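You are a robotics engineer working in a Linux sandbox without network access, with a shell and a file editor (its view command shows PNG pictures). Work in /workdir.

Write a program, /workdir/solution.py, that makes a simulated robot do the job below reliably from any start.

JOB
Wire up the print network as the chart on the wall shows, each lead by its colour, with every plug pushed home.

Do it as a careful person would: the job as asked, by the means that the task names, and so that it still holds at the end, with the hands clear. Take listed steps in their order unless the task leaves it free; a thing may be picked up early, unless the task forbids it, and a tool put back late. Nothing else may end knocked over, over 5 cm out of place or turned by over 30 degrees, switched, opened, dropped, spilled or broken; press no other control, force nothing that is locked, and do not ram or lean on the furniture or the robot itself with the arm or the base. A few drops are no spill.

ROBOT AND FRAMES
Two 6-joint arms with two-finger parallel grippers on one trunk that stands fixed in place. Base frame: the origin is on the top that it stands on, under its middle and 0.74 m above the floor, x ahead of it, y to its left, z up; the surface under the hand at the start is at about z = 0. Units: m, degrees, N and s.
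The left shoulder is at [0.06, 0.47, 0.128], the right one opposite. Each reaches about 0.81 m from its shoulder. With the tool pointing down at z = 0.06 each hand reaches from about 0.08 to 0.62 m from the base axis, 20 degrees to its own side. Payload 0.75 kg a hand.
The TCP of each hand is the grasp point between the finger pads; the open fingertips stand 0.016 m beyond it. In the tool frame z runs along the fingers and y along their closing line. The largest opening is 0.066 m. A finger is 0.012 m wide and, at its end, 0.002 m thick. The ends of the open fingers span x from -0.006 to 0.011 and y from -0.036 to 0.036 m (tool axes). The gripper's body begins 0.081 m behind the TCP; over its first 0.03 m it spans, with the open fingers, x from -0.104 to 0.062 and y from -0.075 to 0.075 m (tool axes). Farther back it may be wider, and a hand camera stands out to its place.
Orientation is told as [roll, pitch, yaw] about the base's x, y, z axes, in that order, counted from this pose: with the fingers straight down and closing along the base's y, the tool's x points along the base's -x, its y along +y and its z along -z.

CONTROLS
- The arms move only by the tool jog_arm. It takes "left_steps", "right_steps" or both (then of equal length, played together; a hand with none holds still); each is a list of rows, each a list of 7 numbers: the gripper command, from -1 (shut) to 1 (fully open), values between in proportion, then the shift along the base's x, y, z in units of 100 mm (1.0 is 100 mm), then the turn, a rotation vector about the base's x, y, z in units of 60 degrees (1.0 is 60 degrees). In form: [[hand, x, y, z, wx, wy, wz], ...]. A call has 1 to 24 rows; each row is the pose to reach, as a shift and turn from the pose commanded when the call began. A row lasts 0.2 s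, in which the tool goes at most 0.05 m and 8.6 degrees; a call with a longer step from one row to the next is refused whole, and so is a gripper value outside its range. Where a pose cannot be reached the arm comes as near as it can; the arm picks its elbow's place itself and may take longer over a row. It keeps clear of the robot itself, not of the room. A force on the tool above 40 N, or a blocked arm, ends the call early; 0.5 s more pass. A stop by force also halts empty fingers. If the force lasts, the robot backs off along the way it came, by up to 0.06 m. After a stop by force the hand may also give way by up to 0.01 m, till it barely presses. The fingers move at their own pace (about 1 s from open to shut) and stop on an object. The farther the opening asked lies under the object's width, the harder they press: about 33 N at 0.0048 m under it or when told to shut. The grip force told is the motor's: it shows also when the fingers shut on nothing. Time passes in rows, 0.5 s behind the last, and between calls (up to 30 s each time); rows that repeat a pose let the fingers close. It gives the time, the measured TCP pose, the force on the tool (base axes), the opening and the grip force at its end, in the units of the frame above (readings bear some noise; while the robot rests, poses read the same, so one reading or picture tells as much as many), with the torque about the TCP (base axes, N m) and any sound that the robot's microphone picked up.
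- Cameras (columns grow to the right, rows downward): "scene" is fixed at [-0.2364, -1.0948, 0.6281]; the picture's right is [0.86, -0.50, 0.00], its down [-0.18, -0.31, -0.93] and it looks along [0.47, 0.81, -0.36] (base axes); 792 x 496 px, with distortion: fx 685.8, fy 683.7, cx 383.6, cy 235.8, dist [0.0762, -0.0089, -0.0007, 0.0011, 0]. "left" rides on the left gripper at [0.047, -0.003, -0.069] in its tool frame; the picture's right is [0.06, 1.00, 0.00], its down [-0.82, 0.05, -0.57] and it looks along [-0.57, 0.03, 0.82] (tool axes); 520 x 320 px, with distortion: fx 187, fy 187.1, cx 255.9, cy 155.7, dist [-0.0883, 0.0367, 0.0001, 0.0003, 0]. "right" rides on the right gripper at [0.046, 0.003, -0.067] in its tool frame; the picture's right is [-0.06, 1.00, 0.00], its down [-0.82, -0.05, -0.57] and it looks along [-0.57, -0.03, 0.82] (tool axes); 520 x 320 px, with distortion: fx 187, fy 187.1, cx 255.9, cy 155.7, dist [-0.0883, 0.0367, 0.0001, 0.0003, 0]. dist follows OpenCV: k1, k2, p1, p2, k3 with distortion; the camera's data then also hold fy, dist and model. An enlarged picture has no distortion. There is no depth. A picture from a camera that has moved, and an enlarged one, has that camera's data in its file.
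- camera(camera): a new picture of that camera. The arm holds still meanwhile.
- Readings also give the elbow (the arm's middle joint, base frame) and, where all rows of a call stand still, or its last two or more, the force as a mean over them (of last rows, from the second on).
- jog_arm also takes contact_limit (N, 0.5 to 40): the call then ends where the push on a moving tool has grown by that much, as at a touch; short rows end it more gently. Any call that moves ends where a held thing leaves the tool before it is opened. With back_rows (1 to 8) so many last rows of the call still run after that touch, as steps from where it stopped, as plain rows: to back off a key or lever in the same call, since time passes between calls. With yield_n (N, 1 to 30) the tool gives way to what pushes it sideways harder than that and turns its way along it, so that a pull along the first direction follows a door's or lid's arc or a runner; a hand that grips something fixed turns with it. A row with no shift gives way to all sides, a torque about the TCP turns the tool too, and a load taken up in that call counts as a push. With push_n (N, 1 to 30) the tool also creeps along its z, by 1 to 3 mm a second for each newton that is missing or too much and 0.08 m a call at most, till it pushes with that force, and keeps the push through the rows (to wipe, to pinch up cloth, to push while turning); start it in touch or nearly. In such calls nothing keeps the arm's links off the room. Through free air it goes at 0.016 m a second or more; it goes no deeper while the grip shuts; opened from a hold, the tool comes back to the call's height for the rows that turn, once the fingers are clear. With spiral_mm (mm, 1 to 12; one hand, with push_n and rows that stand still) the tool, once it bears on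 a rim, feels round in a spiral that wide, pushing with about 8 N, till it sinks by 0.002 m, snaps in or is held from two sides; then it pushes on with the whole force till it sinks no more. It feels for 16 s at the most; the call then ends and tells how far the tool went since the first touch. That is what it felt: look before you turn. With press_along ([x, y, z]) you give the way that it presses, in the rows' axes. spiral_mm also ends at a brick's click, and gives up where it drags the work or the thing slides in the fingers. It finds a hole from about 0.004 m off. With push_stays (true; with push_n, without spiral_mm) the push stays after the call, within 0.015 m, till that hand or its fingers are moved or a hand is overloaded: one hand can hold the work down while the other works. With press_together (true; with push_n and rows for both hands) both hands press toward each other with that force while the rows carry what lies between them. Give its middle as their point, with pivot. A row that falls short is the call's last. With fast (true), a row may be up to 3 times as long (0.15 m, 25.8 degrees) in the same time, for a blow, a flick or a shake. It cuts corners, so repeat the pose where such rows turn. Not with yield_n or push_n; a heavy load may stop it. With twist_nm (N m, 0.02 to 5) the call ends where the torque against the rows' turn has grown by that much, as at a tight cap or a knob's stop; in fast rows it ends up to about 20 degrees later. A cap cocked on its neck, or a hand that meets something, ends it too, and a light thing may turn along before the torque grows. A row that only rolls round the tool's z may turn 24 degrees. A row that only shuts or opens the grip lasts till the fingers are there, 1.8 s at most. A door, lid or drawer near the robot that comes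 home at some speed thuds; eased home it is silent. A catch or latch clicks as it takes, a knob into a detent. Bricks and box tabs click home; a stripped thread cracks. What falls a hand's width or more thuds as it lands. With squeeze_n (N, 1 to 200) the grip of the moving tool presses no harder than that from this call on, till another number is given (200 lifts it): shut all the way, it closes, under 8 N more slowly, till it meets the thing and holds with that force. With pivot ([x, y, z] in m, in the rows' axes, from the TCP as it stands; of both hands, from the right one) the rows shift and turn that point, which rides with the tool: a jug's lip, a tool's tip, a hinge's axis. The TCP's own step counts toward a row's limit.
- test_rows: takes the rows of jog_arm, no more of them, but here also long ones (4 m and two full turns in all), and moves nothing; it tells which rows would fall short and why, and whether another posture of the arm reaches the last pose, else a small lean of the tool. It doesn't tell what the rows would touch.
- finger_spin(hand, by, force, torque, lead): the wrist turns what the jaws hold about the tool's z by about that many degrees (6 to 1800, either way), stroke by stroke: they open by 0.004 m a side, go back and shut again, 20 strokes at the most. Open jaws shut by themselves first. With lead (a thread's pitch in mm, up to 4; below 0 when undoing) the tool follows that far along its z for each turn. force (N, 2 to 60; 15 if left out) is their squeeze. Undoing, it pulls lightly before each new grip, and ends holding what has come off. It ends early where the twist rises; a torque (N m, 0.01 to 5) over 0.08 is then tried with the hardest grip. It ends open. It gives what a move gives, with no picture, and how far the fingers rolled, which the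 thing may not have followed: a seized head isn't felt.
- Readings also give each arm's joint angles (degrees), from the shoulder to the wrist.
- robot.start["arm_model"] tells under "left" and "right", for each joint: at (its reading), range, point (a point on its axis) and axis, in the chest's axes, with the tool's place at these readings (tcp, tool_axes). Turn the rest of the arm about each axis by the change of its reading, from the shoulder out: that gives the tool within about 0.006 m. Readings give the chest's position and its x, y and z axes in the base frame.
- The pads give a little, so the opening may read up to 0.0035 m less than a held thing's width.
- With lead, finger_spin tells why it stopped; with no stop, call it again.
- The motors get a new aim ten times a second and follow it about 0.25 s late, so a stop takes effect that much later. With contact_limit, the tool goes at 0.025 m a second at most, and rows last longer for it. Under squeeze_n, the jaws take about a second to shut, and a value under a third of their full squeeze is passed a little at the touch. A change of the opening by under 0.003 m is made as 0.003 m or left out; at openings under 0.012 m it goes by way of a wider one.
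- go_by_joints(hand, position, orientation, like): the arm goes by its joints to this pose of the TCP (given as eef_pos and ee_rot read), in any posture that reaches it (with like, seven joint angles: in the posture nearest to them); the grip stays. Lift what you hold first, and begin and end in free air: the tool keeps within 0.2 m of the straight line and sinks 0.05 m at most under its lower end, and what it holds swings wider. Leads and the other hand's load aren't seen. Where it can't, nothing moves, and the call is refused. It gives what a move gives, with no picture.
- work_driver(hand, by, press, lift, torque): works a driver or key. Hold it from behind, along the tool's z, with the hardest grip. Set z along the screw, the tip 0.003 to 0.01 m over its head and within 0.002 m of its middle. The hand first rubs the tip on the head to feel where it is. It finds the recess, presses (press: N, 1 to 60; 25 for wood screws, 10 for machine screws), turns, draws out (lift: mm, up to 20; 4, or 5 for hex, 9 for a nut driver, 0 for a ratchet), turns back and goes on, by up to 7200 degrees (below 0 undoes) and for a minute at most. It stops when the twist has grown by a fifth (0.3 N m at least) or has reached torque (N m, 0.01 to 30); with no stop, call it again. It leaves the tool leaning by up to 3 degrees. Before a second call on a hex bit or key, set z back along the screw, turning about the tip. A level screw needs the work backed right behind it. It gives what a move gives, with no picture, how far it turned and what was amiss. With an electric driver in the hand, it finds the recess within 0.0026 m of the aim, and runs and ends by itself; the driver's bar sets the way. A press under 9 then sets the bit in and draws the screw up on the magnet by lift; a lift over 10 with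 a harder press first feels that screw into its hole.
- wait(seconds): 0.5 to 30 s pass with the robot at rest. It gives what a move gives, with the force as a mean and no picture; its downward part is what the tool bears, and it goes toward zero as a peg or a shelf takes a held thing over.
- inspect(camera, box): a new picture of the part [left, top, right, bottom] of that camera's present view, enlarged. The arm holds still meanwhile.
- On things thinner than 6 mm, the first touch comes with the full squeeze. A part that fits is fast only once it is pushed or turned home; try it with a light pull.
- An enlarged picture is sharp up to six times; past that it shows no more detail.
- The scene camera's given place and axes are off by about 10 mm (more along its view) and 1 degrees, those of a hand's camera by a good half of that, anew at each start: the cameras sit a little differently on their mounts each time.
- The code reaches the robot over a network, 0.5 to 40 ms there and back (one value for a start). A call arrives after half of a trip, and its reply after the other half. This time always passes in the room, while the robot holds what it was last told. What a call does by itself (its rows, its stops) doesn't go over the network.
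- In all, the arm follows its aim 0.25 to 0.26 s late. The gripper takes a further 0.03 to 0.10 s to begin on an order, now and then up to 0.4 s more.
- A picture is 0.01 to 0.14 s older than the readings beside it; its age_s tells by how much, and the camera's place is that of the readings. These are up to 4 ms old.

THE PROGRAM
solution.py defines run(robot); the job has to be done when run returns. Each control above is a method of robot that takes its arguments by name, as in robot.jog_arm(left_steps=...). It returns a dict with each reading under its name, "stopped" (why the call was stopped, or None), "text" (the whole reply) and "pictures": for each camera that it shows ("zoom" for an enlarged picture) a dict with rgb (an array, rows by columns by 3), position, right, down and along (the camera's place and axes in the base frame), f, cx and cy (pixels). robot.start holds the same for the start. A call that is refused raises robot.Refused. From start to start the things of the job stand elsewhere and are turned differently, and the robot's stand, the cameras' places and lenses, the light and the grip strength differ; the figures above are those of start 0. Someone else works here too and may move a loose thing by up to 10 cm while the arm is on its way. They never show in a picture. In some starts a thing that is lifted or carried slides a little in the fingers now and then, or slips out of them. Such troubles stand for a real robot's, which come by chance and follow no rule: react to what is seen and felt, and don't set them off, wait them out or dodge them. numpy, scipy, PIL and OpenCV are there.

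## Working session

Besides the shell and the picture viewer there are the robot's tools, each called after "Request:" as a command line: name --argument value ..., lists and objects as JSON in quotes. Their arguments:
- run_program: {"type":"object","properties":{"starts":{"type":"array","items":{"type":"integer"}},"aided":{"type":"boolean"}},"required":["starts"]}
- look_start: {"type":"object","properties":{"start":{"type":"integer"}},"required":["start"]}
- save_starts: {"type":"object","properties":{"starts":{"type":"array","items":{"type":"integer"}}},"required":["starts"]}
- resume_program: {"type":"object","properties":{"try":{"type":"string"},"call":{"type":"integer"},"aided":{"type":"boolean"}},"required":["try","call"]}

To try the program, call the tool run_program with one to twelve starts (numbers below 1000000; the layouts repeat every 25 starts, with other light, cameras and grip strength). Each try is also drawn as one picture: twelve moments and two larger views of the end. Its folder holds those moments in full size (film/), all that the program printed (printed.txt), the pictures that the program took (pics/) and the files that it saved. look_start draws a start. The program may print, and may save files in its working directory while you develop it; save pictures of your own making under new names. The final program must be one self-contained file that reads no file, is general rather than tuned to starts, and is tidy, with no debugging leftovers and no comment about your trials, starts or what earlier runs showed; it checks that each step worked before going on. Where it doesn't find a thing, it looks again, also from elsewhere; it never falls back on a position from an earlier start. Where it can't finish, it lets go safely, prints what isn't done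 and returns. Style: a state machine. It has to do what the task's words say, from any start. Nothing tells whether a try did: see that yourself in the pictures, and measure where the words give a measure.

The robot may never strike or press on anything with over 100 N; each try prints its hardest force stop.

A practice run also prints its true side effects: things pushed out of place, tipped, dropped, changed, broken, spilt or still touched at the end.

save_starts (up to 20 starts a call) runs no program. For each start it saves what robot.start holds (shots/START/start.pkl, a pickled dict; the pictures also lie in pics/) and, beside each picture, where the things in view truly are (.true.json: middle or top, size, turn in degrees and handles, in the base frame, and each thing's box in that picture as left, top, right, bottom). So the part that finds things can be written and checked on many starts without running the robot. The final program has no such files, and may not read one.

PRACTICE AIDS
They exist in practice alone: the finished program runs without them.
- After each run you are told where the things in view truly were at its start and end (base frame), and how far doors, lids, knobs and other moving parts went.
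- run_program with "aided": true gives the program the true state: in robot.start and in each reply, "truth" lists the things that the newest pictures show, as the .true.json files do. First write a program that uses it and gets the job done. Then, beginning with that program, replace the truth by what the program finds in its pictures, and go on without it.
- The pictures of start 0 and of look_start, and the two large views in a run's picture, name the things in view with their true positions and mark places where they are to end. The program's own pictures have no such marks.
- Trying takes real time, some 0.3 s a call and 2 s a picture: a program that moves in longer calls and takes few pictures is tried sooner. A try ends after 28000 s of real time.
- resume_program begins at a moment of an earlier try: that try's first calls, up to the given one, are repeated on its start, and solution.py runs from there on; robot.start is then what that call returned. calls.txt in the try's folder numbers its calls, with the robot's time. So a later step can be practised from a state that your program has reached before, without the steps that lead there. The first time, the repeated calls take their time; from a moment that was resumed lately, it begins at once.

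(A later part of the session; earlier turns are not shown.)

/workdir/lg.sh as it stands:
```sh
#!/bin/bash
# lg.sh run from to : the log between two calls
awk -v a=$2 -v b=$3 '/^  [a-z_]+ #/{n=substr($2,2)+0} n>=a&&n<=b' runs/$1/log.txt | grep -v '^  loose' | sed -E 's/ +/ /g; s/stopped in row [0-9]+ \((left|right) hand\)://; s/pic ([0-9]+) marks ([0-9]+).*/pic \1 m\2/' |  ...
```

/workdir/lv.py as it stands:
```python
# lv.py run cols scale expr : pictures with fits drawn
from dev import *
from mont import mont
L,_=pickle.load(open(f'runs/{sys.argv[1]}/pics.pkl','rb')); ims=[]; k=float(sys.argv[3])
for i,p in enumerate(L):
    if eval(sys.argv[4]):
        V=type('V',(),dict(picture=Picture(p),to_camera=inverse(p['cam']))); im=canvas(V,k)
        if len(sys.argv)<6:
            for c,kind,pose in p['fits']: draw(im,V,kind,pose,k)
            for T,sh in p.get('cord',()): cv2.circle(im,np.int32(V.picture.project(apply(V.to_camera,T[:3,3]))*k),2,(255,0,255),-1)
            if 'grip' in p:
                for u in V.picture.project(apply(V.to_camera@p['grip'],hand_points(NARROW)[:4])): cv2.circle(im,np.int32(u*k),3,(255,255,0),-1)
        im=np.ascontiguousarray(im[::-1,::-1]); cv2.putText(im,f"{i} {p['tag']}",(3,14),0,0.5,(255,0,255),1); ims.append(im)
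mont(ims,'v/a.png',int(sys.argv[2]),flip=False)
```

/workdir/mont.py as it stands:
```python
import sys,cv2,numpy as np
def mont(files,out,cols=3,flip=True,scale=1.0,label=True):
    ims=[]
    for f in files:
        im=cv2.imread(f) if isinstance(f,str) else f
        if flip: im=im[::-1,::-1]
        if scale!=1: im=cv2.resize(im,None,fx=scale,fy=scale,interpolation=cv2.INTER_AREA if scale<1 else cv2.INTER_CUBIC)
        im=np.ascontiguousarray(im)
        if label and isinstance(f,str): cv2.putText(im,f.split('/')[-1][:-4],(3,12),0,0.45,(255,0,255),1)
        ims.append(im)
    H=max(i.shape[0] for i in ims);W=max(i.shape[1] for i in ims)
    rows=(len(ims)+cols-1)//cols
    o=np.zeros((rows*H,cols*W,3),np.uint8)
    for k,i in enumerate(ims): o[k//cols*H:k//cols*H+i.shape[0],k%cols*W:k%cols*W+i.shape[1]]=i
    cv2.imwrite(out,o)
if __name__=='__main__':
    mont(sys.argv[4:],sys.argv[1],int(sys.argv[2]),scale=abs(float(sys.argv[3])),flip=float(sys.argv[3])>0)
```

Request:
run_program --starts '[29,30,33,39,40,41,42,43,44,45,46,47]'

```text
start 29: the program ran to its end; ended at 671 s after 417 calls; force stops 0; side effects: none; picture: runs/051_start29/film.png
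truly, at the start (base frame, m): black usb lead middle [0.318, 0.29, 0.004]; black usb plug middle [0.435, 0.317, 0.006], turned -91.0 degrees; black usb plug middle [0.43, 0.263, 0.006], turned -90.0 degrees; blue network lead middle [0.21, 0.258, 0.003]; blue network plug middle [0.321, 0.224, 0.008], turned -126.0 degrees; blue network plug middle [0.305, 0.182, 0.007], turned -115.0 degrees; yellow network lead middle [0.31, 0.083, 0.003]; yellow network plug middle [0.423, 0.125, 0.007], turned -83.0 degrees; yellow network plug middle [0.429, 0.071, 0.007], turned -83.0 degrees; green network lead middle [0.304, -0.042, 0.003]; green network plug middle [0.415, 0.004, 0.007], turned -81.0 degrees; green network plug middle [0.424, -0.049, 0.007], turned -81.0 degrees; grey usb lead middle [0.212, -0.111, 0.003]; grey usb plug middle [0.326, -0.081, 0.006], turned -89.0 degrees; grey usb plug middle [0.327, -0.135, 0.006], turned -89.0 degrees; red power lead middle [0.27, -0.277, 0.003]
truly, at the end (base frame, m): black usb lead middle [0.353, 0.305, 0.027]; black usb plug middle [0.449, 0.383, 0.046], turned -89.0 degrees; black usb plug middle [0.449, 0.311, 0.046], turned -90.0 degrees; blue network lead middle [0.353, 0.166, 0.024]; blue network plug middle [0.451, 0.251, 0.046], turned -90.0 degrees; blue network plug middle [0.451, 0.047, 0.047], turned -91.0 degrees; yellow network lead middle [0.337, 0.138, 0.022]; yellow network plug middle [0.451, 0.176, 0.046], turned -90.0 degrees; yellow network plug middle [0.451, 0.101, 0.046], turned -90.0 degrees; green network lead middle [0.337, -0.042, 0.022]; green network plug middle [0.451, -0.007, 0.045], turned -90.0 degrees; green network plug middle [0.451, -0.08, 0.045], turned -90.0 degrees;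 grey usb lead middle [0.339, -0.186, 0.025]; grey usb plug middle [0.449, -0.126, 0.047], turned -89.0 degrees; grey usb plug middle [0.45, -0.244, 0.046], turned -90.0 degrees; red power lead middle [0.347, -0.269, 0.025]
approach (COMPUTER LAN): the plug is not where it was
grasp (GATEWAY LAN 1): the fingers don't hold the plug

start 30: the program ran to its end; ended at 707 s after 461 calls; force stops 2, the hardest at 40 N; side effects: none; picture: runs/051_start30/film.png
truly, at the start (base frame, m): black usb lead middle [0.274, 0.397, 0.003]; black usb plug middle [0.391, 0.41, 0.006], turned -97.0 degrees; black usb plug middle [0.385, 0.357, 0.006], turned -97.0 degrees; blue network lead middle [0.222, 0.199, 0.003]; blue network plug middle [0.337, 0.232, 0.007], turned -87.0 degrees; blue network plug middle [0.34, 0.179, 0.007], turned -87.0 degrees; yellow network lead middle [0.319, 0.225, 0.004]; yellow network plug middle [0.437, 0.243, 0.007], turned -94.0 degrees; yellow network plug middle [0.433, 0.189, 0.007], turned -94.0 degrees; green network lead middle [0.316, 0.137, 0.003]; green network plug middle [0.438, 0.139, 0.007], turned -107.0 degrees; green network plug middle [0.422, 0.087, 0.007], turned -107.0 degrees; grey usb lead middle [0.297, -0.138, 0.003]; grey usb plug middle [0.413, -0.118, 0.006], turned -94.0 degrees; grey usb plug middle [0.41, -0.172, 0.006], turned -94.0 degrees; red power lead middle [0.244, -0.311, 0.003]
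truly, at the end (base frame, m): black usb lead middle [0.337, 0.346, 0.026]; black usb plug middle [0.449, 0.384, 0.047], turned -90.0 degrees; black usb plug middle [0.449, 0.311, 0.047], turned -90.0 degrees; blue network lead middle [0.349, 0.149, 0.023]; blue network plug middle [0.451, 0.251, 0.046], turned -90.0 degrees; blue network plug middle [0.451, 0.047, 0.046], turned -90.0 degrees; yellow network lead middle [0.337, 0.134, 0.022]; yellow network plug middle [0.451, 0.177, 0.046], turned -91.0 degrees; yellow network plug middle [0.451, 0.101, 0.046], turned -90.0 degrees; green network lead middle [0.399, -0.103, 0.021]; green network plug middle [0.451, -0.007, 0.046], turned -89.0 degrees; green network plug middle [0.451, -0.079, 0.045], turned -92.0 degrees; grey usb lead middle [0.339, -0.187, 0.023]; grey usb plug middle [0.449, -0.127, 0.046], turned -88.0 degrees; grey usb plug middle [0.449, -0.244, 0.046], turned -89.0 degrees; red power lead middle [0.348, -0.276, 0.031]
grasp (PRINT SERVER DC IN): stopped in row 3 (right hand): the force on the tool passed its limit at 40 N (the readings are from after the stop); the commanded pose is now the measured one
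grasp (PRINT SERVER DC IN): stopped in row 3 (right hand): the force on the tool passed its limit at 40 N (the readings are from after the stop); the commanded pose is now the measured one
examine (PRINT SERVER DC IN): the plug has slid too far in the fingers
examine (PRINT SERVER DC IN): the plug has slid too far in the fingers

start 33: the program ran to its end; ended at 631 s after 391 calls; force stops 0; side effects: none; picture: runs/051_start33/film.png
truly, at the start (base frame, m): black usb lead middle [0.305, 0.467, 0.003]; black usb plug middle [0.419, 0.438, 0.006], turned -118.0 degrees; black usb plug middle [0.394, 0.39, 0.006], turned -118.0 degrees; blue network lead middle [0.319, 0.356, 0.003]; blue network plug middle [0.43, 0.309, 0.007], turned -126.0 degrees; blue network plug middle [0.398, 0.265, 0.007], turned -126.0 degrees; yellow network lead middle [0.287, 0.126, 0.003]; yellow network plug middle [0.401, 0.165, 0.007], turned -84.0 degrees; yellow network plug middle [0.406, 0.111, 0.007], turned -85.0 degrees; green network lead middle [0.341, 0.055, 0.003]; green network plug middle [0.46, 0.067, 0.007], turned -98.0 degrees; green network plug middle [0.453, 0.013, 0.007], turned -98.0 degrees; grey usb lead middle [0.352, -0.128, 0.007]; grey usb plug middle [0.466, -0.071, 0.006], turned -70.0 degrees; grey usb plug middle [0.46, -0.137, 0.009], turned -75.0 degrees; red power lead middle [0.284, -0.213, 0.003]
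truly, at the end (base frame, m): black usb lead middle [0.387, 0.397, 0.026]; black usb plug middle [0.499, 0.434, 0.047], turned -90.0 degrees; black usb plug middle [0.499, 0.361, 0.047], turned -90.0 degrees; blue network lead middle [0.397, 0.198, 0.028]; blue network plug middle [0.501, 0.301, 0.046], turned -90.0 degrees; blue network plug middle [0.501, 0.097, 0.046], turned -90.0 degrees; yellow network lead middle [0.387, 0.188, 0.022]; yellow network plug middle [0.501, 0.226, 0.046], turned -90.0 degrees; yellow network plug middle [0.501, 0.151, 0.045], turned -90.0 degrees; green network lead middle [0.387, 0.005, 0.024]; green network plug middle [0.501, 0.043, 0.046], turned -90.0 degrees; green network plug middle [0.501, -0.03, 0.046], turned -90.0 degrees; grey usb lead middle [0.389, -0.134, 0.025]; grey usb plug middle [0.499, -0.076, 0.046], turned -89.0 degrees; grey usb plug middle [0.498, -0.194, 0.046], turned -90.0 degrees; red power lead middle [0.397, -0.221, 0.026]

start 39: the program ran to its end; ended at 666 s after 422 calls; force stops 0; side effects: none; picture: runs/051_start39/film.png
truly, at the start (base frame, m): black usb lead middle [0.294, 0.304, 0.003]; black usb plug middle [0.388, 0.375, 0.006], turned -66.0 degrees; black usb plug middle [0.41, 0.326, 0.006], turned -66.0 degrees; blue network lead middle [0.231, 0.211, 0.003]; blue network plug middle [0.348, 0.239, 0.007], turned -89.0 degrees; blue network plug middle [0.348, 0.185, 0.007], turned -89.0 degrees; yellow network lead middle [0.289, 0.114, 0.003]; yellow network plug middle [0.404, 0.15, 0.007], turned -86.0 degrees; yellow network plug middle [0.408, 0.096, 0.007], turned -86.0 degrees; green network lead middle [0.227, 0.023, 0.004]; green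 network plug middle [0.349, 0.036, 0.007], turned -96.0 degrees; green network plug middle [0.336, -0.017, 0.007], turned -92.0 degrees; grey usb lead middle [0.252, -0.05, 0.004]; grey usb plug middle [0.363, -0.074, 0.006], turned -115.0 degrees; grey usb plug middle [0.35, -0.121, 0.006], turned -116.0 degrees; red power lead middle [0.318, -0.215, 0.003]
truly, at the end (base frame, m): black usb lead middle [0.337, 0.348, 0.025]; black usb plug middle [0.449, 0.384, 0.046], turned -90.0 degrees; black usb plug middle [0.449, 0.311, 0.046], turned -90.0 degrees; blue network lead middle [0.347, 0.151, 0.027]; blue network plug middle [0.451, 0.251, 0.046], turned -90.0 degrees; blue network plug middle [0.451, 0.048, 0.046], turned -91.0 degrees; yellow network lead middle [0.338, 0.129, 0.021]; yellow network plug middle [0.451, 0.176, 0.045], turned -90.0 degrees; yellow network plug middle [0.451, 0.101, 0.045], turned -90.0 degrees; green network lead middle [0.344, -0.074, 0.025]; green network plug middle [0.451, -0.007, 0.046], turned -90.0 degrees; green network plug middle [0.451, -0.08, 0.046], turned -89.0 degrees; grey usb lead middle [0.34, -0.171, 0.024]; grey usb plug middle [0.449, -0.126, 0.046], turned -88.0 degrees; grey usb plug middle [0.449, -0.243, 0.046], turned -93.0 degrees; red power lead middle [0.346, -0.27, 0.024]

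start 40: the program ran to its end; ended at 719 s after 464 calls; force stops 0; side effects: none; picture: runs/051_start40/film.png
truly, at the start (base frame, m): black usb lead middle [0.28, 0.286, 0.003]; black usb plug middle [0.365, 0.368, 0.006], turned -60.0 degrees; black usb plug middle [0.392, 0.321, 0.006], turned -59.0 degrees; blue network lead middle [0.198, 0.239, 0.004]; blue network plug middle [0.317, 0.256, 0.007], turned -94.0 degrees; blue network plug middle [0.312, 0.203, 0.007], turned -95.0 degrees; yellow network lead middle [0.188, 0.09, 0.003]; yellow network plug middle [0.303, 0.127, 0.007], turned -81.0 degrees; yellow network plug middle [0.306, 0.077, 0.007], turned -85.0 degrees; green network lead middle [0.191, 0.008, 0.003]; green network plug middle [0.308, -0.001, 0.007], turned -106.0 degrees; green network plug middle [0.298, -0.052, 0.007], turned -108.0 degrees; grey usb lead middle [0.245, -0.117, 0.003]; grey usb plug middle [0.363, -0.105, 0.006], turned -98.0 degrees; grey usb plug middle [0.355, -0.159, 0.006], turned -98.0 degrees; red power lead middle [0.23, -0.316, 0.003]
truly, at the end (base frame, m): black usb lead middle [0.287, 0.349, 0.026]; black usb plug middle [0.398, 0.384, 0.047], turned -90.0 degrees; black usb plug middle [0.399, 0.311, 0.046], turned -90.0 degrees; blue network lead middle [0.298, 0.15, 0.027]; blue network plug middle [0.401, 0.251, 0.046], turned -90.0 degrees; blue network plug middle [0.401, 0.047, 0.046], turned -90.0 degrees; yellow network lead middle [0.288, 0.13, 0.022]; yellow network plug middle [0.401, 0.176, 0.046], turned -90.0 degrees; yellow network plug middle [0.401, 0.101, 0.045], turned -90.0 degrees; green network lead middle [0.287, -0.042, 0.023]; green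 network plug middle [0.401, -0.007, 0.046], turned -90.0 degrees; green network plug middle [0.401, -0.08, 0.046], turned -90.0 degrees; grey usb lead middle [0.291, -0.183, 0.021]; grey usb plug middle [0.4, -0.126, 0.046], turned -90.0 degrees; grey usb plug middle [0.399, -0.244, 0.046], turned -90.0 degrees; red power lead middle [0.297, -0.267, 0.022]
take_cord (POWER DC A): no place to take the cord
take_cord (POWER DC A): no place to take the cord
take_cord (POWER DC A): no place to take the cord
take_cord (POWER DC A): no place to take the cord
take_cord (POWER DC A): no place to take the cord
take_cord (POWER DC A): no place to take the cord
take_cord (POWER DC A): no place to take the cord
take_cord (POWER DC A): no place to take the cord

start 41: the program ran to its end; ended at 702 s after 459 calls; force stops 1, the hardest at 40 N; side effects: none; picture: runs/051_start41/film.png
truly, at the start (base frame, m): black usb lead middle [0.27, 0.281, 0.003]; black usb plug middle [0.389, 0.306, 0.006], turned -91.0 degrees; black usb plug middle [0.379, 0.251, 0.006], turned -87.0 degrees; blue network lead middle [0.19, 0.246, 0.004]; blue network plug middle [0.311, 0.289, 0.007], turned -83.0 degrees; blue network plug middle [0.299, 0.228, 0.007], turned -74.0 degrees; yellow network lead middle [0.186, 0.152, 0.003]; yellow network plug middle [0.302, 0.181, 0.007], turned -89.0 degrees; yellow network plug middle [0.304, 0.127, 0.007], turned -89.0 degrees; green network lead middle [0.187, 0.055, 0.003]; green network plug middle [0.3, 0.094, 0.007], turned -84.0 degrees; green network plug middle [0.306, 0.04, 0.007], turned -84.0 degrees; grey usb lead middle [0.261, -0.05, 0.003]; grey usb plug middle [0.377, -0.031, 0.006], turned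 -94.0 degrees; grey usb plug middle [0.373, -0.085, 0.006], turned -94.0 degrees; red power lead middle [0.199, -0.24, 0.003]
truly, at the end (base frame, m): black usb lead middle [0.288, 0.394, 0.024]; black usb plug middle [0.399, 0.434, 0.046], turned -90.0 degrees; black usb plug middle [0.399, 0.361, 0.046], turned -90.0 degrees; blue network lead middle [0.297, 0.201, 0.027]; blue network plug middle [0.401, 0.301, 0.046], turned -90.0 degrees; blue network plug middle [0.401, 0.098, 0.046], turned -91.0 degrees; yellow network lead middle [0.288, 0.18, 0.021]; yellow network plug middle [0.401, 0.227, 0.046], turned -91.0 degrees; yellow network plug middle [0.401, 0.151, 0.046], turned -90.0 degrees; green network lead middle [0.287, 0.005, 0.022]; green network plug middle [0.401, 0.043, 0.045], turned -90.0 degrees; green network plug middle [0.401, -0.03, 0.045], turned -90.0 degrees; grey usb lead middle [0.289, -0.136, 0.024]; grey usb plug middle [0.4, -0.076, 0.046], turned -90.0 degrees; grey usb plug middle [0.4, -0.194, 0.046], turned -90.0 degrees; red power lead middle [0.297, -0.222, 0.025]
approach (COMPUTER LAN): the plug is not where it was
grasp (GATEWAY LAN 1): stopped in row 3 (left hand): the force on the tool passed its limit at 40 N (the readings are from after the stop); the commanded pose is now the measured one
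approach (MODEM OUT): the plug is not where it was
examine (MODEM OUT): the plug has slid too far in the fingers

start 42: the program ran to its end; ended at 591 s after 377 calls; force stops 0; side effects: none; picture: runs/051_start42/film.png
truly, at the start (base frame, m): black usb lead middle [0.321, 0.328, 0.003]; black usb plug middle [0.436, 0.354, 0.006], turned -91.0 degrees; black usb plug middle [0.435, 0.3, 0.006], turned -91.0 degrees; blue network lead middle [0.285, 0.203, 0.003]; blue network plug middle [0.393, 0.254, 0.007], turned -77.0 degrees; blue network plug middle [0.405, 0.201, 0.007], turned -77.0 degrees; yellow network lead middle [0.312, 0.132, 0.003]; yellow network plug middle [0.429, 0.163, 0.007], turned -88.0 degrees; yellow network plug middle [0.43, 0.109, 0.007], turned -88.0 degrees; green network lead middle [0.244, -0.051, 0.003]; green network plug middle [0.331, 0.031, 0.007], turned -59.0 degrees; green network plug middle [0.359, -0.015, 0.007], turned -59.0 degrees; grey usb lead middle [0.264, -0.162, 0.004]; grey usb plug middle [0.356, -0.088, 0.006], turned -63.0 degrees; grey usb plug middle [0.379, -0.136, 0.006], turned -65.0 degrees; red power lead middle [0.226, -0.227, 0.003]
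truly, at the end (base frame, m): black usb lead middle [0.337, 0.348, 0.025]; black usb plug middle [0.45, 0.384, 0.046], turned -90.0 degrees; black usb plug middle [0.449, 0.311, 0.047], turned -90.0 degrees; blue network lead middle [0.348, 0.15, 0.027]; blue network plug middle [0.451, 0.251, 0.046], turned -90.0 degrees; blue network plug middle [0.451, 0.047, 0.046], turned -90.0 degrees; yellow network lead middle [0.339, 0.13, 0.021]; yellow network plug middle [0.451, 0.176, 0.046], turned -90.0 degrees; yellow network plug middle [0.451, 0.101, 0.046], turned -90.0 degrees; green network lead middle [0.337, -0.048, 0.023]; green network plug middle [0.451, -0.008, 0.046], turned -88.0 degrees; green network plug middle [0.451, -0.08, 0.045], turned -90.0 degrees; grey usb lead middle [0.339, -0.186, 0.025]; grey usb plug middle [0.45, -0.126, 0.046], turned -90.0 degrees; grey usb plug middle [0.449, -0.244, 0.047], turned -89.0 degrees; red power lead middle [0.347, -0.272, 0.026]

start 43: the program ran to its end; ended at 614 s after 395 calls; force stops 0; side effects: none; picture: runs/051_start43/film.png
truly, at the start (base frame, m): black usb lead middle [0.278, 0.367, 0.003]; black usb plug middle [0.396, 0.376, 0.006], turned -99.0 degrees; black usb plug middle [0.387, 0.323, 0.006], turned -99.0 degrees; blue network lead middle [0.236, 0.22, 0.004]; blue network plug middle [0.341, 0.274, 0.007], turned -74.0 degrees; blue network plug middle [0.356, 0.222, 0.008], turned -78.0 degrees; yellow network lead middle [0.315, 0.175, 0.003]; yellow network plug middle [0.435, 0.154, 0.007], turned -113.0 degrees; yellow network plug middle [0.411, 0.105, 0.007], turned -113.0 degrees; green network lead middle [0.233, -0.038, 0.004]; green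 network plug middle [0.337, 0.021, 0.007], turned -70.0 degrees; green network plug middle [0.351, -0.023, 0.007], turned -73.0 degrees; grey usb lead middle [0.265, -0.078, 0.003]; grey usb plug middle [0.384, -0.092, 0.006], turned -107.0 degrees; grey usb plug middle [0.362, -0.142, 0.006], turned -104.0 degrees; red power lead middle [0.323, -0.222, 0.003]
truly, at the end (base frame, m): black usb lead middle [0.337, 0.348, 0.026]; black usb plug middle [0.449, 0.384, 0.047], turned -90.0 degrees; black usb plug middle [0.449, 0.311, 0.047], turned -90.0 degrees; blue network lead middle [0.347, 0.148, 0.028]; blue network plug middle [0.451, 0.252, 0.046], turned -90.0 degrees; blue network plug middle [0.451, 0.047, 0.046], turned -90.0 degrees; yellow network lead middle [0.337, 0.139, 0.023]; yellow network plug middle [0.451, 0.176, 0.046], turned -90.0 degrees; yellow network plug middle [0.451, 0.101, 0.046], turned -90.0 degrees; green network lead middle [0.337, -0.045, 0.023]; green network plug middle [0.451, -0.007, 0.045], turned -91.0 degrees; green network plug middle [0.452, -0.08, 0.046], turned -90.0 degrees; grey usb lead middle [0.339, -0.187, 0.024]; grey usb plug middle [0.449, -0.126, 0.046], turned -90.0 degrees; grey usb plug middle [0.45, -0.244, 0.046], turned -90.0 degrees; red power lead middle [0.347, -0.268, 0.023]

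start 44: the program ran to its end; ended at 640 s after 419 calls; force stops 0; side effects: none; picture: runs/051_start44/film.png
truly, at the start (base frame, m): black usb lead middle [0.277, 0.376, 0.003]; black usb plug middle [0.394, 0.393, 0.006], turned -95.0 degrees; black usb plug middle [0.389, 0.339, 0.006], turned -95.0 degrees; blue network lead middle [0.264, 0.204, 0.003]; blue network plug middle [0.374, 0.251, 0.007], turned -78.0 degrees; blue network plug middle [0.383, 0.199, 0.007], turned -80.0 degrees; yellow network lead middle [0.235, 0.117, 0.003]; yellow network plug middle [0.353, 0.106, 0.007], turned -107.0 degrees; yellow network plug middle [0.345, 0.07, 0.007], turned -107.0 degrees; green network lead middle [0.273, -0.016, 0.003]; green network plug middle [0.393, -0.006, 0.007], turned -98.0 degrees; green network plug middle [0.385, -0.059, 0.007], turned -98.0 degrees; grey usb lead middle [0.276, -0.126, 0.003]; grey usb plug middle [0.391, -0.101, 0.006], turned -91.0 degrees; grey usb plug middle [0.39, -0.155, 0.006], turned -91.0 degrees; red power lead middle [0.169, -0.101, 0.004]
truly, at the end (base frame, m): black usb lead middle [0.337, 0.349, 0.026]; black usb plug middle [0.449, 0.384, 0.047], turned -90.0 degrees; black usb plug middle [0.449, 0.311, 0.047], turned -90.0 degrees; blue network lead middle [0.348, 0.15, 0.028]; blue network plug middle [0.451, 0.251, 0.046], turned -90.0 degrees; blue network plug middle [0.451, 0.048, 0.047], turned -90.0 degrees; yellow network lead middle [0.338, 0.13, 0.021]; yellow network plug middle [0.451, 0.176, 0.046], turned -90.0 degrees; yellow network plug middle [0.451, 0.101, 0.045], turned -90.0 degrees; green network lead middle [0.337, -0.041, 0.023]; green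 network plug middle [0.451, -0.007, 0.045], turned -90.0 degrees; green network plug middle [0.451, -0.08, 0.046], turned -90.0 degrees; grey usb lead middle [0.34, -0.185, 0.023]; grey usb plug middle [0.45, -0.126, 0.046], turned -90.0 degrees; grey usb plug middle [0.449, -0.243, 0.046], turned -90.0 degrees; red power lead middle [0.346, -0.271, 0.027]
approach (PRINT SERVER DC IN): the plug is not where it was

start 45: the program ran to its end; ended at 742 s after 465 calls; force stops 0; side effects: none; picture: runs/051_start45/film.png
truly, at the start (base frame, m): black usb lead middle [0.237, 0.346, 0.003]; black usb plug middle [0.334, 0.413, 0.006], turned -69.0 degrees; black usb plug middle [0.354, 0.363, 0.006], turned -69.0 degrees; blue network lead middle [0.168, 0.222, 0.003]; blue network plug middle [0.266, 0.291, 0.007], turned -68.0 degrees; blue network plug middle [0.287, 0.241, 0.007], turned -68.0 degrees; yellow network lead middle [0.273, 0.212, 0.005]; yellow network plug middle [0.397, 0.207, 0.007], turned -126.0 degrees; yellow network plug middle [0.365, 0.164, 0.007], turned -126.0 degrees; green network lead middle [0.205, 0.055, 0.003]; green network plug middle [0.323, 0.077, 0.007], turned -92.0 degrees; green network plug middle [0.32, 0.023, 0.007], turned -92.0 degrees; grey usb lead middle [0.205, -0.027, 0.003]; grey usb plug middle [0.323, -0.031, 0.006], turned -105.0 degrees; grey usb plug middle [0.309, -0.083, 0.006], turned -105.0 degrees; red power lead middle [0.222, -0.229, 0.004]
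truly, at the end (base frame, m): black usb lead middle [0.287, 0.396, 0.026]; black usb plug middle [0.399, 0.434, 0.047], turned -90.0 degrees; black usb plug middle [0.399, 0.361, 0.047], turned -90.0 degrees; blue network lead middle [0.298, 0.201, 0.026]; blue network plug middle [0.401, 0.301, 0.046], turned -90.0 degrees; blue network plug middle [0.401, 0.097, 0.046], turned -90.0 degrees; yellow network lead middle [0.3, 0.152, 0.024]; yellow network plug middle [0.401, 0.226, 0.046], turned -90.0 degrees; yellow network plug middle [0.401, 0.151, 0.046], turned -90.0 degrees; green network lead middle [0.287, 0.007, 0.022]; green network plug middle [0.401, 0.044, 0.045], turned -91.0 degrees; green network plug middle [0.401, -0.03, 0.045], turned -90.0 degrees; grey usb lead middle [0.289, -0.136, 0.024]; grey usb plug middle [0.399, -0.076, 0.046], turned -90.0 degrees; grey usb plug middle [0.399, -0.194, 0.046], turned -90.0 degrees; red power lead middle [0.297, -0.218, 0.022]
examine (PRINT SERVER DC IN): the plug has slid too far in the fingers
approach (LABEL PRINTER DC IN): the plug is not where it was

start 46: the program ran to its end; ended at 640 s after 413 calls; force stops 0; side effects: none; picture: runs/051_start46/film.png
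truly, at the start (base frame, m): black usb lead middle [0.298, 0.326, 0.003]; black usb plug middle [0.39, 0.4, 0.006], turned -65.0 degrees; black usb plug middle [0.413, 0.351, 0.006], turned -65.0 degrees; blue network lead middle [0.208, 0.24, 0.003]; blue network plug middle [0.322, 0.277, 0.007], turned -85.0 degrees; blue network plug middle [0.327, 0.223, 0.007], turned -85.0 degrees; yellow network lead middle [0.313, 0.11, 0.003]; yellow network plug middle [0.417, 0.17, 0.007], turned -73.0 degrees; yellow network plug middle [0.433, 0.118, 0.007], turned -73.0 degrees; green network lead middle [0.253, -0.024, 0.004]; green network plug middle [0.348, 0.049, 0.007], turned -65.0 degrees; green network plug middle [0.37, 0.002, 0.008], turned -65.0 degrees; grey usb lead middle [0.26, -0.033, 0.004]; grey usb plug middle [0.373, -0.067, 0.006], turned -119.0 degrees; grey usb plug middle [0.345, -0.114, 0.006], turned -119.0 degrees; red power lead middle [0.321, -0.228, 0.003]
truly, at the end (base frame, m): black usb lead middle [0.337, 0.398, 0.025]; black usb plug middle [0.449, 0.434, 0.046], turned -90.0 degrees; black usb plug middle [0.449, 0.361, 0.046], turned -90.0 degrees; blue network lead middle [0.348, 0.199, 0.026]; blue network plug middle [0.451, 0.301, 0.046], turned -89.0 degrees; blue network plug middle [0.451, 0.097, 0.046], turned -90.0 degrees; yellow network lead middle [0.338, 0.197, 0.022]; yellow network plug middle [0.451, 0.226, 0.046], turned -90.0 degrees; yellow network plug middle [0.451, 0.151, 0.046], turned -90.0 degrees; green network lead middle [0.337, 0.008, 0.023]; green network plug middle [0.451, 0.043, 0.046], turned -90.0 degrees; green network plug middle [0.451, -0.03, 0.045], turned -90.0 degrees; grey usb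 lead middle [0.339, -0.135, 0.025]; grey usb plug middle [0.449, -0.076, 0.046], turned -90.0 degrees; grey usb plug middle [0.449, -0.194, 0.047], turned -90.0 degrees; red power lead middle [0.346, -0.222, 0.025]

start 47: the program ran to its end; ended at 591 s after 389 calls; force stops 0; side effects: none; picture: runs/051_start47/film.png
truly, at the start (base frame, m): black usb lead middle [0.288, 0.446, 0.003]; black usb plug middle [0.401, 0.414, 0.006], turned -119.0 degrees; black usb plug middle [0.375, 0.367, 0.006], turned -119.0 degrees; blue network lead middle [0.318, 0.246, 0.003]; blue network plug middle [0.438, 0.254, 0.007], turned -99.0 degrees; blue network plug middle [0.429, 0.2, 0.007], turned -100.0 degrees; yellow network lead middle [0.311, 0.049, 0.003]; yellow network plug middle [0.41, 0.117, 0.007], turned -68.0 degrees; yellow network plug middle [0.43, 0.067, 0.007], turned -69.0 degrees; green network lead middle [0.26, 0.009, 0.003]; green network plug middle [0.378, 0.009, 0.008], turned -103.0 degrees; green network plug middle [0.369, -0.041, 0.007], turned -102.0 degrees; grey usb lead middle [0.237, -0.156, 0.004]; grey usb plug middle [0.341, -0.097, 0.006], turned -76.0 degrees; grey usb plug middle [0.354, -0.152, 0.006], turned -72.0 degrees; red power lead middle [0.311, -0.191, 0.003]
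truly, at the end (base frame, m): black usb lead middle [0.337, 0.347, 0.026]; black usb plug middle [0.448, 0.384, 0.047], turned -90.0 degrees; black usb plug middle [0.449, 0.311, 0.047], turned -90.0 degrees; blue network lead middle [0.348, 0.15, 0.024]; blue network plug middle [0.451, 0.251, 0.046], turned -90.0 degrees; blue network plug middle [0.451, 0.047, 0.045], turned -90.0 degrees; yellow network lead middle [0.347, 0.113, 0.018]; yellow network plug middle [0.451, 0.176, 0.046], turned -90.0 degrees; yellow network plug middle [0.451, 0.101, 0.045], turned -90.0 degrees; green network lead middle [0.357, 0.003, 0.026]; green network plug middle [0.451, -0.006, 0.046], turned -91.0 degrees; green network plug middle [0.451, -0.08, 0.046], turned -90.0 degrees; grey usb lead middle [0.339, -0.187, 0.025]; grey usb plug middle [0.449, -0.126, 0.047], turned -89.0 degrees; grey usb plug middle [0.45, -0.244, 0.046], turned -90.0 degrees; red power lead middle [0.347, -0.271, 0.024]
```

```bash
cd /workdir && python3 sm.py 051 | cut -c1-260
```

```text
### 051_start29 ['END 671.1 417 seated 14 checked 14']
#107 blue COMPUTER LAN left 20 (-139,209,7;-36) 0.96 !!approach: the plug is not where it was
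#117 blue COMPUTER LAN left 25 INDIRECT-CORD (-102,251,9;-14) 1.00 RU0/26/0.82
#348 blue GATEWAY LAN 1 left 25 (-153,106,7;-62) 0.86 RU47/15/0.00 !!grasp: the fingers don't hold the plug
  check 14 
### 051_start30 ['END 706.7 461 seated 14 checked 14']
#345 red PRINT SERVER DC IN right 25 (-130,-286,7;50) 0.99 RU24/26/0.00 << stopped in row 3 (right hand): the force on the tool passed its limit at 40 N (the readin>> !!grasp: stopped in row 3 (right hand): the force on the tool passed its limit at 40 N (the r
#359 red PRINT SERVER DC IN right 25 (-121,-273,7;52) 0.83 RU24/26/0.00 << stopped in row 3 (right hand): the force on the tool passed its limit at 40 N (the readin>> !!grasp: stopped in row 3 (right hand): the force on the tool passed its limit at 40 N (the r
#371 red PRINT SERVER DC IN right 50 (-121,-273,7;52) 0.83 RU24/26/0.06 h(-2.7,-10.2,0.5|0.77) !!examine: the plug has slid too far in the fingers PUT_DOWN#386
#392 red PRINT SERVER DC IN right 25 (-90,-227,7;-18) 0.88 RU38/15/0.00 h(18.5,-6.7,29.7|0.42) !!examine: the plug has slid too far in the fingers PUT_DOWN#405
#411 red PRINT SERVER DC IN right 30 INDIRECT-CORD (-119,-245,7;-22) 0.88
  check 14 LABEL PRINTER DC IN:-0°/-2.1/0.94
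### 051_start33 ['END 631.2 391 seated 14 checked 14']
#80 grey PRINT SERVER USB right 30 (-50,-167,6;20) 0.58 h(3.2,-13.5,0.|0.91) at(-1.5,-1.4,1.3) E:none(-1.5,5.7,-0.6) WITHDRAW#102 h(3.5,-13.6,-1.2|0.87) at(-0.8,-0.9,2.4) E:snap(8.,0.2,-0.3) push0->(8.,0.1,-0.4)
  check 14 
### 051_start39 ['END 665.7 422 seated 14 checked 14']
#127 red PRINT SERVER DC IN right 35 (-32,-251,7;-7) 0.99 RU12/26/0.00 h(3.,-11.3,0.6|0.85) at(-2.,-0.6,0.4) E:sank(3.2,0.5,-1.8) push9->(13.5,0.7,-1.3)
#217 red POWER DC A right 30 INDIRECT-CORD (-39,-306,7;-5) 0.99
#271 grey PRINT SERVER USB right 30 (-53,-120,6;18) 0.52 h(4.1,-12.5,-0.3|0.90) at(-3.,-1.5,1.6) E:none(3.1,-0.5,0.2) WITHDRAW#290 h(4.1,-12.5,0.6|0.86) at(-2.6,-1.5,1.5) E:snap(6.4,0.3,0.3) push0->(6.4,0.3,0.3)
#379 green GATEWAY LAN 2 right 30 (-152,-33,7;63) 0.98 h(3.3,-10.3,0.2|0.83) at(-1.8,-0.9,1.9) E:none(8.,0.,-0.2) push7->(12.,0.6,0.2)
  check 14 PRINT SERVER USB:3°/0.8/0.55
### 051_start40 ['END 719.2 464 seated 14 checked 14']
#232 grey PRINT SERVER USB right 30 (-53,-153,6;-8) 0.65 h(3.6,-13.2,-0.4|0.84) at(-2.4,-1.4,0.8) E:none(1.9,0.7,1.8) WITHDRAW#252 h(3.6,-13.6,3.|0.84) at(-1.7,-0.9,1.6) E:sank(0.9,0.5,0.4) push4->(7.6,-0.2,0.2)
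#318 red POWER DC A right 30 INDIRECT-CORD (-77,-316,7;35) 0.99 !!take_cord: no place to take the cord
#324 red POWER DC A right 30 INDIRECT-CORD (-78,-317,7;35) 0.99 !!take_cord: no place to take the cord
#330 red POWER DC A right 30 INDIRECT-CORD (-78,-317,7;35) 0.99 !!take_cord: no place to take the cord
#336 red POWER DC A right 25 INDIRECT-CORD (-78,-317,7;35) 0.99 !!take_cord: no place to take the cord
#342 red POWER DC A right 30 INDIRECT-CORD (-78,-317,7;35) 1.00 !!take_cord: no place to take the cord
#348 red POWER DC A right 30 INDIRECT-CORD (-78,-317,7;35) 0.99 !!take_cord: no place to take the cord
#354 red POWER DC A right 30 INDIRECT-CORD (-78,-317,7;35) 0.99 !!take_cord: no place to take the cord
#360 red POWER DC A right 25 INDIRECT-CORD (-78,-317,7;35) 0.99 !!take_cord: no place to take the cord
  SEARCH #388
#397 grey LABEL PRINTER USB right 45 INDIRECT-CORD (-60,-207,4;6) 0.55 RU0/26/0.87
  check 14 
### 051_start41 ['END 702.4 459 seated 14 checked 14']
#81 blue COMPUTER LAN left 30 (-119,204,7;1) 0.94 !!approach: the plug is not where it was
#229 grey LABEL PRINTER USB right 30 INDIRECT-CORD (-43,-182,6;-3) 0.42
#348 blue GATEWAY LAN 1 left 25 (-87,114,7;-31) 0.89 RU41/15/0.02 << stopped in row 3 (left hand): the force on the tool passed its limit at 40 N (the reading>> !!grasp: stopped in row 3 (left hand): the force on the tool passed its limit at 40 N (the readings
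#388 yellow MODEM OUT left 30 (-97,93,7;-5) 0.94 !!approach: the plug is not where it was
#395 yellow MODEM OUT left 35 INDIRECT-CORD (-36,90,7;3) 0.96
#406 yellow MODEM OUT left 40 (-48,114,7;19) 0.95 h(-1.7,-9.7,0.7|0.98) !!examine: the plug has slid too far in the fingers PUT_DOWN#416
  check 14 
### 051_start42 ['END 591.4 377 seated 14 checked 14']
  check 14 
### 051_start43 ['END 614.0 395 seated 14 checked 14']
#202 red PRINT SERVER DC IN right 35 (-27,-258,7;-7) 1.00 h(2.4,-12.9,0.2|1.00) at(-1.8,-0.7,1.1) E:sank(4.1,0.3,-1.8) push8->(15.,0.1,0.5)
#256 red POWER DC A right 30 INDIRECT-CORD (-33,-312,7;-8) 0.99
  check 14 
### 051_start44 ['END 640.3 419 seated 14 checked 14']
  SEARCH #36
  SEARCH #123
#267 red PRINT SERVER DC IN right 30 (-183,-127,8;-2) 1.00 !!approach: the plug is not where it was
#373 yellow MODEM OUT left 30 INDIRECT-CORD (-35,68,7;-17) 0.84
  check 14 
### 051_start45 ['END 742.3 465 seated 14 checked 14']
  SEARCH #129
#156 red PRINT SERVER DC IN right 30 (-89,-290,7;21) 0.99 h(3.3,-11.4,0.1|0.92) at(-2.4,-1.1,1.5) E:sank(3.7,0.4,-2.3) push12->(8.5,-0.,-6.9) WITHDRAW#186 h(-2.,-10.9,-17.9|0.85) !!examine: the plug has slid too far in the fingers PUT_DOWN#190
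#196 red PRINT SERVER DC IN right 30 (-87,-224,7;28) 0.99 h(2.6,-10.2,0.4|0.91) at(-2.8,-0.4,1.5) E:none(3.1,0.1,0.6) WITHDRAW#214 h(2.5,-10.1,-1.5|0.89) at(-2.4,-0.4,1.7) E:none(3.2,-0.1,1.6) push2->(7.8,-0.2,1.3)
#258 grey PRINT SERVER USB right 30 (-90,-138,6;39) 0.54 h(2.4,-14.2,-1.3|0.96) at(-2.1,-1.2,1.3) E:none(2.1,0.1,2.) WITHDRAW#276 h(2.,-14.2,3.9|0.79) at(-1.3,0.6,3.5) E:sank(1.1,0.4,0.5) push2->(8.,-0.5,0.5)
#423 orange LABEL PRINTER DC IN right 35 (-13,-376,7;-14) 0.77 !!approach: the plug is not where it was
  check 14 
### 051_start46 ['END 639.8 413 seated 14 checked 14']
#262 red POWER DC A right 30 INDIRECT-CORD (-36,-316,7;-6) 1.00
#367 yellow GATEWAY WAN left 30 INDIRECT-CORD (-36,26,7;-6) 0.97
  check 14 
### 051_start47 ['END 590.8 389 seated 14 checked 14']
  SEARCH #244
#337 blue GATEWAY LAN 1 left 30 INDIRECT-CORD (-44,149,7;-2) 0.98
  check 14 LABEL PRINTER DC IN:-0°/-1.9/0.93
```

View /workdir/runs/051_start40/film.png

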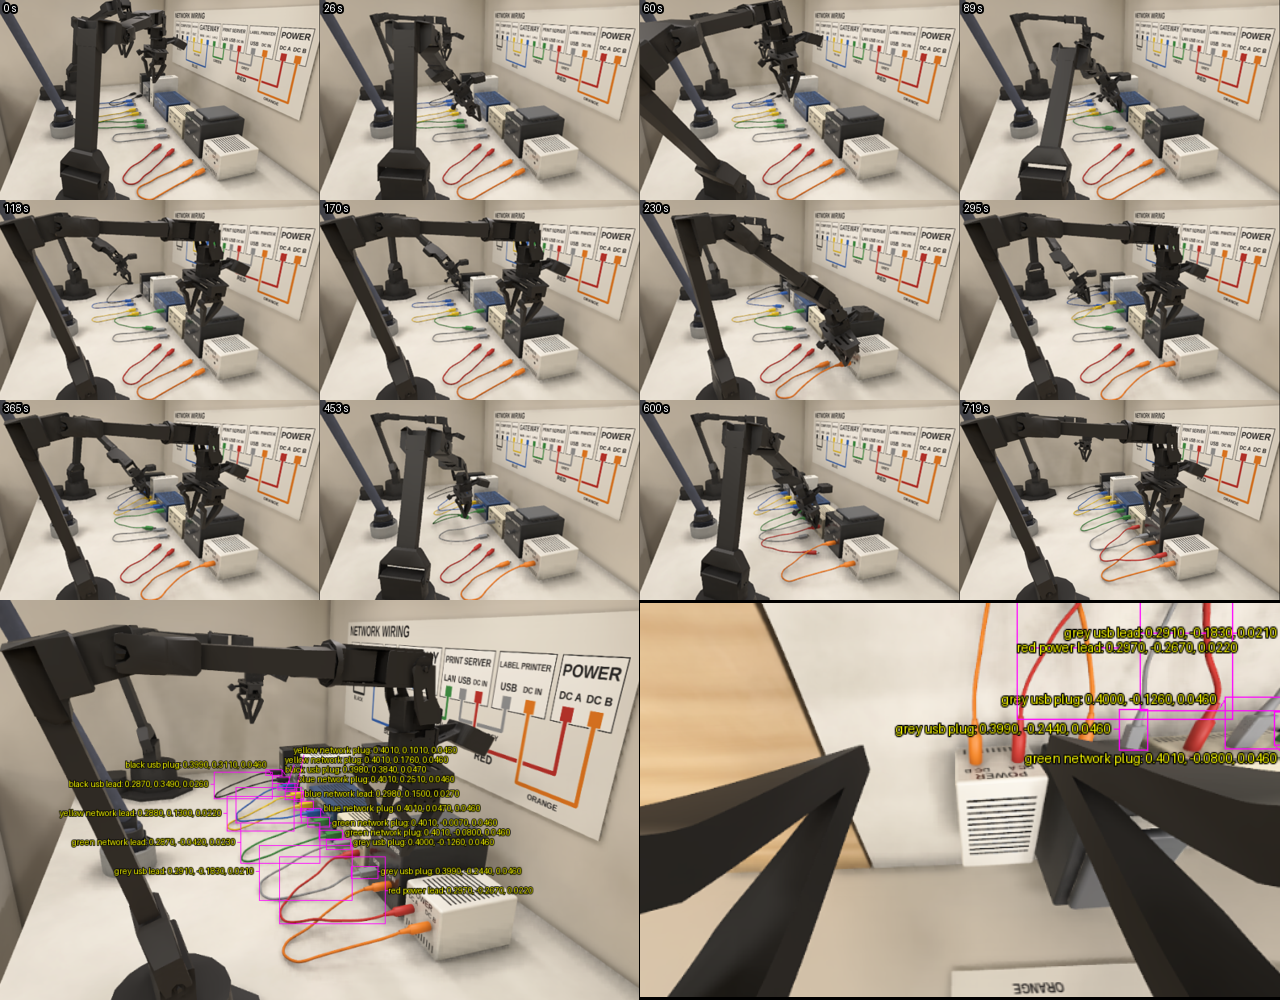

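```bash
cd /workdir && ./lg.sh 051_start40 312 400 150 | head -90 | awk 'NR<14 || NR>58'; python3 lv.py 051_start40 2 0.9 'p["tag"]=="take_cord" and i<75 or 84<i<88'
```

```text
 enter #314 t=493.0 
 #315 tip [ 7.7 0.6 1.2 -2.9 3. 1.6] F [ 1.8 0.3 -0.2] gap 13.0 the right went: [0.0097, 0.0, 0.0007] heard: snap  it sank and bears again, or is held
 push #315 t=510.7 
 #316 tip [ 7.7 0.6 1.2 -2.9 3. 1.5] F [ 0.5 0.8 -0.2] gap 13.0 
 release #316 t=511.4 
 choose #318 t=514.2 
== red POWER DC A right 30 INDIRECT-CORD [ -77.4 -316.3 7.2 -0.2 0.5 34.7] 0.99
 take_cord #318 t=514.2 
 pic 67 m0
 cord 7 6 6 7 6 6 6 6 6 6 2 0 5 6 7 7 7
 !! SETBACK take_cord POWER DC A Setback no place to take the cord -> release
 release #320 t=516.0 
 pic 68 m1194
 !! SETBACK take_cord POWER DC A Setback no place to take the cord -> release
 release #356 t=557.0 
 pic 80 m1226
 choose #360 t=562.0 
== red POWER DC A right 25 INDIRECT-CORD [ -77.7 -316.8 7.3 -0.1 -0.7 34.9] 0.99
 take_cord #360 t=562.0 
 pic 81 m0
 cord 6 7 6 6 6 6 6 6 6 5 0 0 6 6 6 7 7
 !! SETBACK take_cord POWER DC A Setback no place to take the cord -> release
 release #362 t=564.2 
 pic 82 m1182
 choose #366 t=569.2 
== red PRINT SERVER DC IN right 25 [-108.5 -272.7 7.3 -0.4 -1. 34.6] 0.99
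 approach #366 t=569.2 
 pic 83 m0
 cord 7 6 6 6
 grasp #369 t=573.3 
 #370 err [-6.4 -4.7 15.9] F [-2.5 -2.7 1.8] gap 25.9 
 #371 err [ 0. -1. -0.4] F [-4.9 -5.1 1.8] gap 25.9 
 #372 err [ 0.5 -1. -0.2] F [-2.9 -4.3 1.8] gap 13.0 
 lift #372 t=577.0 
 pic 84 m0
 examine #374 t=579.0 
 pic 85 m0
 held [ 4.1 0. -11.4 0.1 -0.1 -0.2] 0.81 was 0.87 [ 4.2 -11.3 0.4] gap 13.0 32.6
 align #376 t=581.5 
 #377 tip [-40.1 0.8 22.2 0.3 0.4 0.1] F [ 5.7 8.5 -1.6] gap 13.0 
 #378 tip [-15.5 -1.5 9.1 -0. -0.1 -0.3] F [-4.6 -6.3 2.4] gap 13.0 
 pic 86 m285
 held [ 3.8 0. -11. 0.1 0.7 -0.6] 0.90 was 0.82 [ 4.1 -11.4 -0.1] gap 13.0 32.9
 #380 tip [-7.9 -0.6 5.7 -0. -0.2 -0. ] F [-4.7 -6.4 1.4] gap 13.0 
 #381 tip [-4.3 -0.9 3.5 -0. 0.1 -0. ] F [-4.8 -6.2 0.9] gap 13.0 
```

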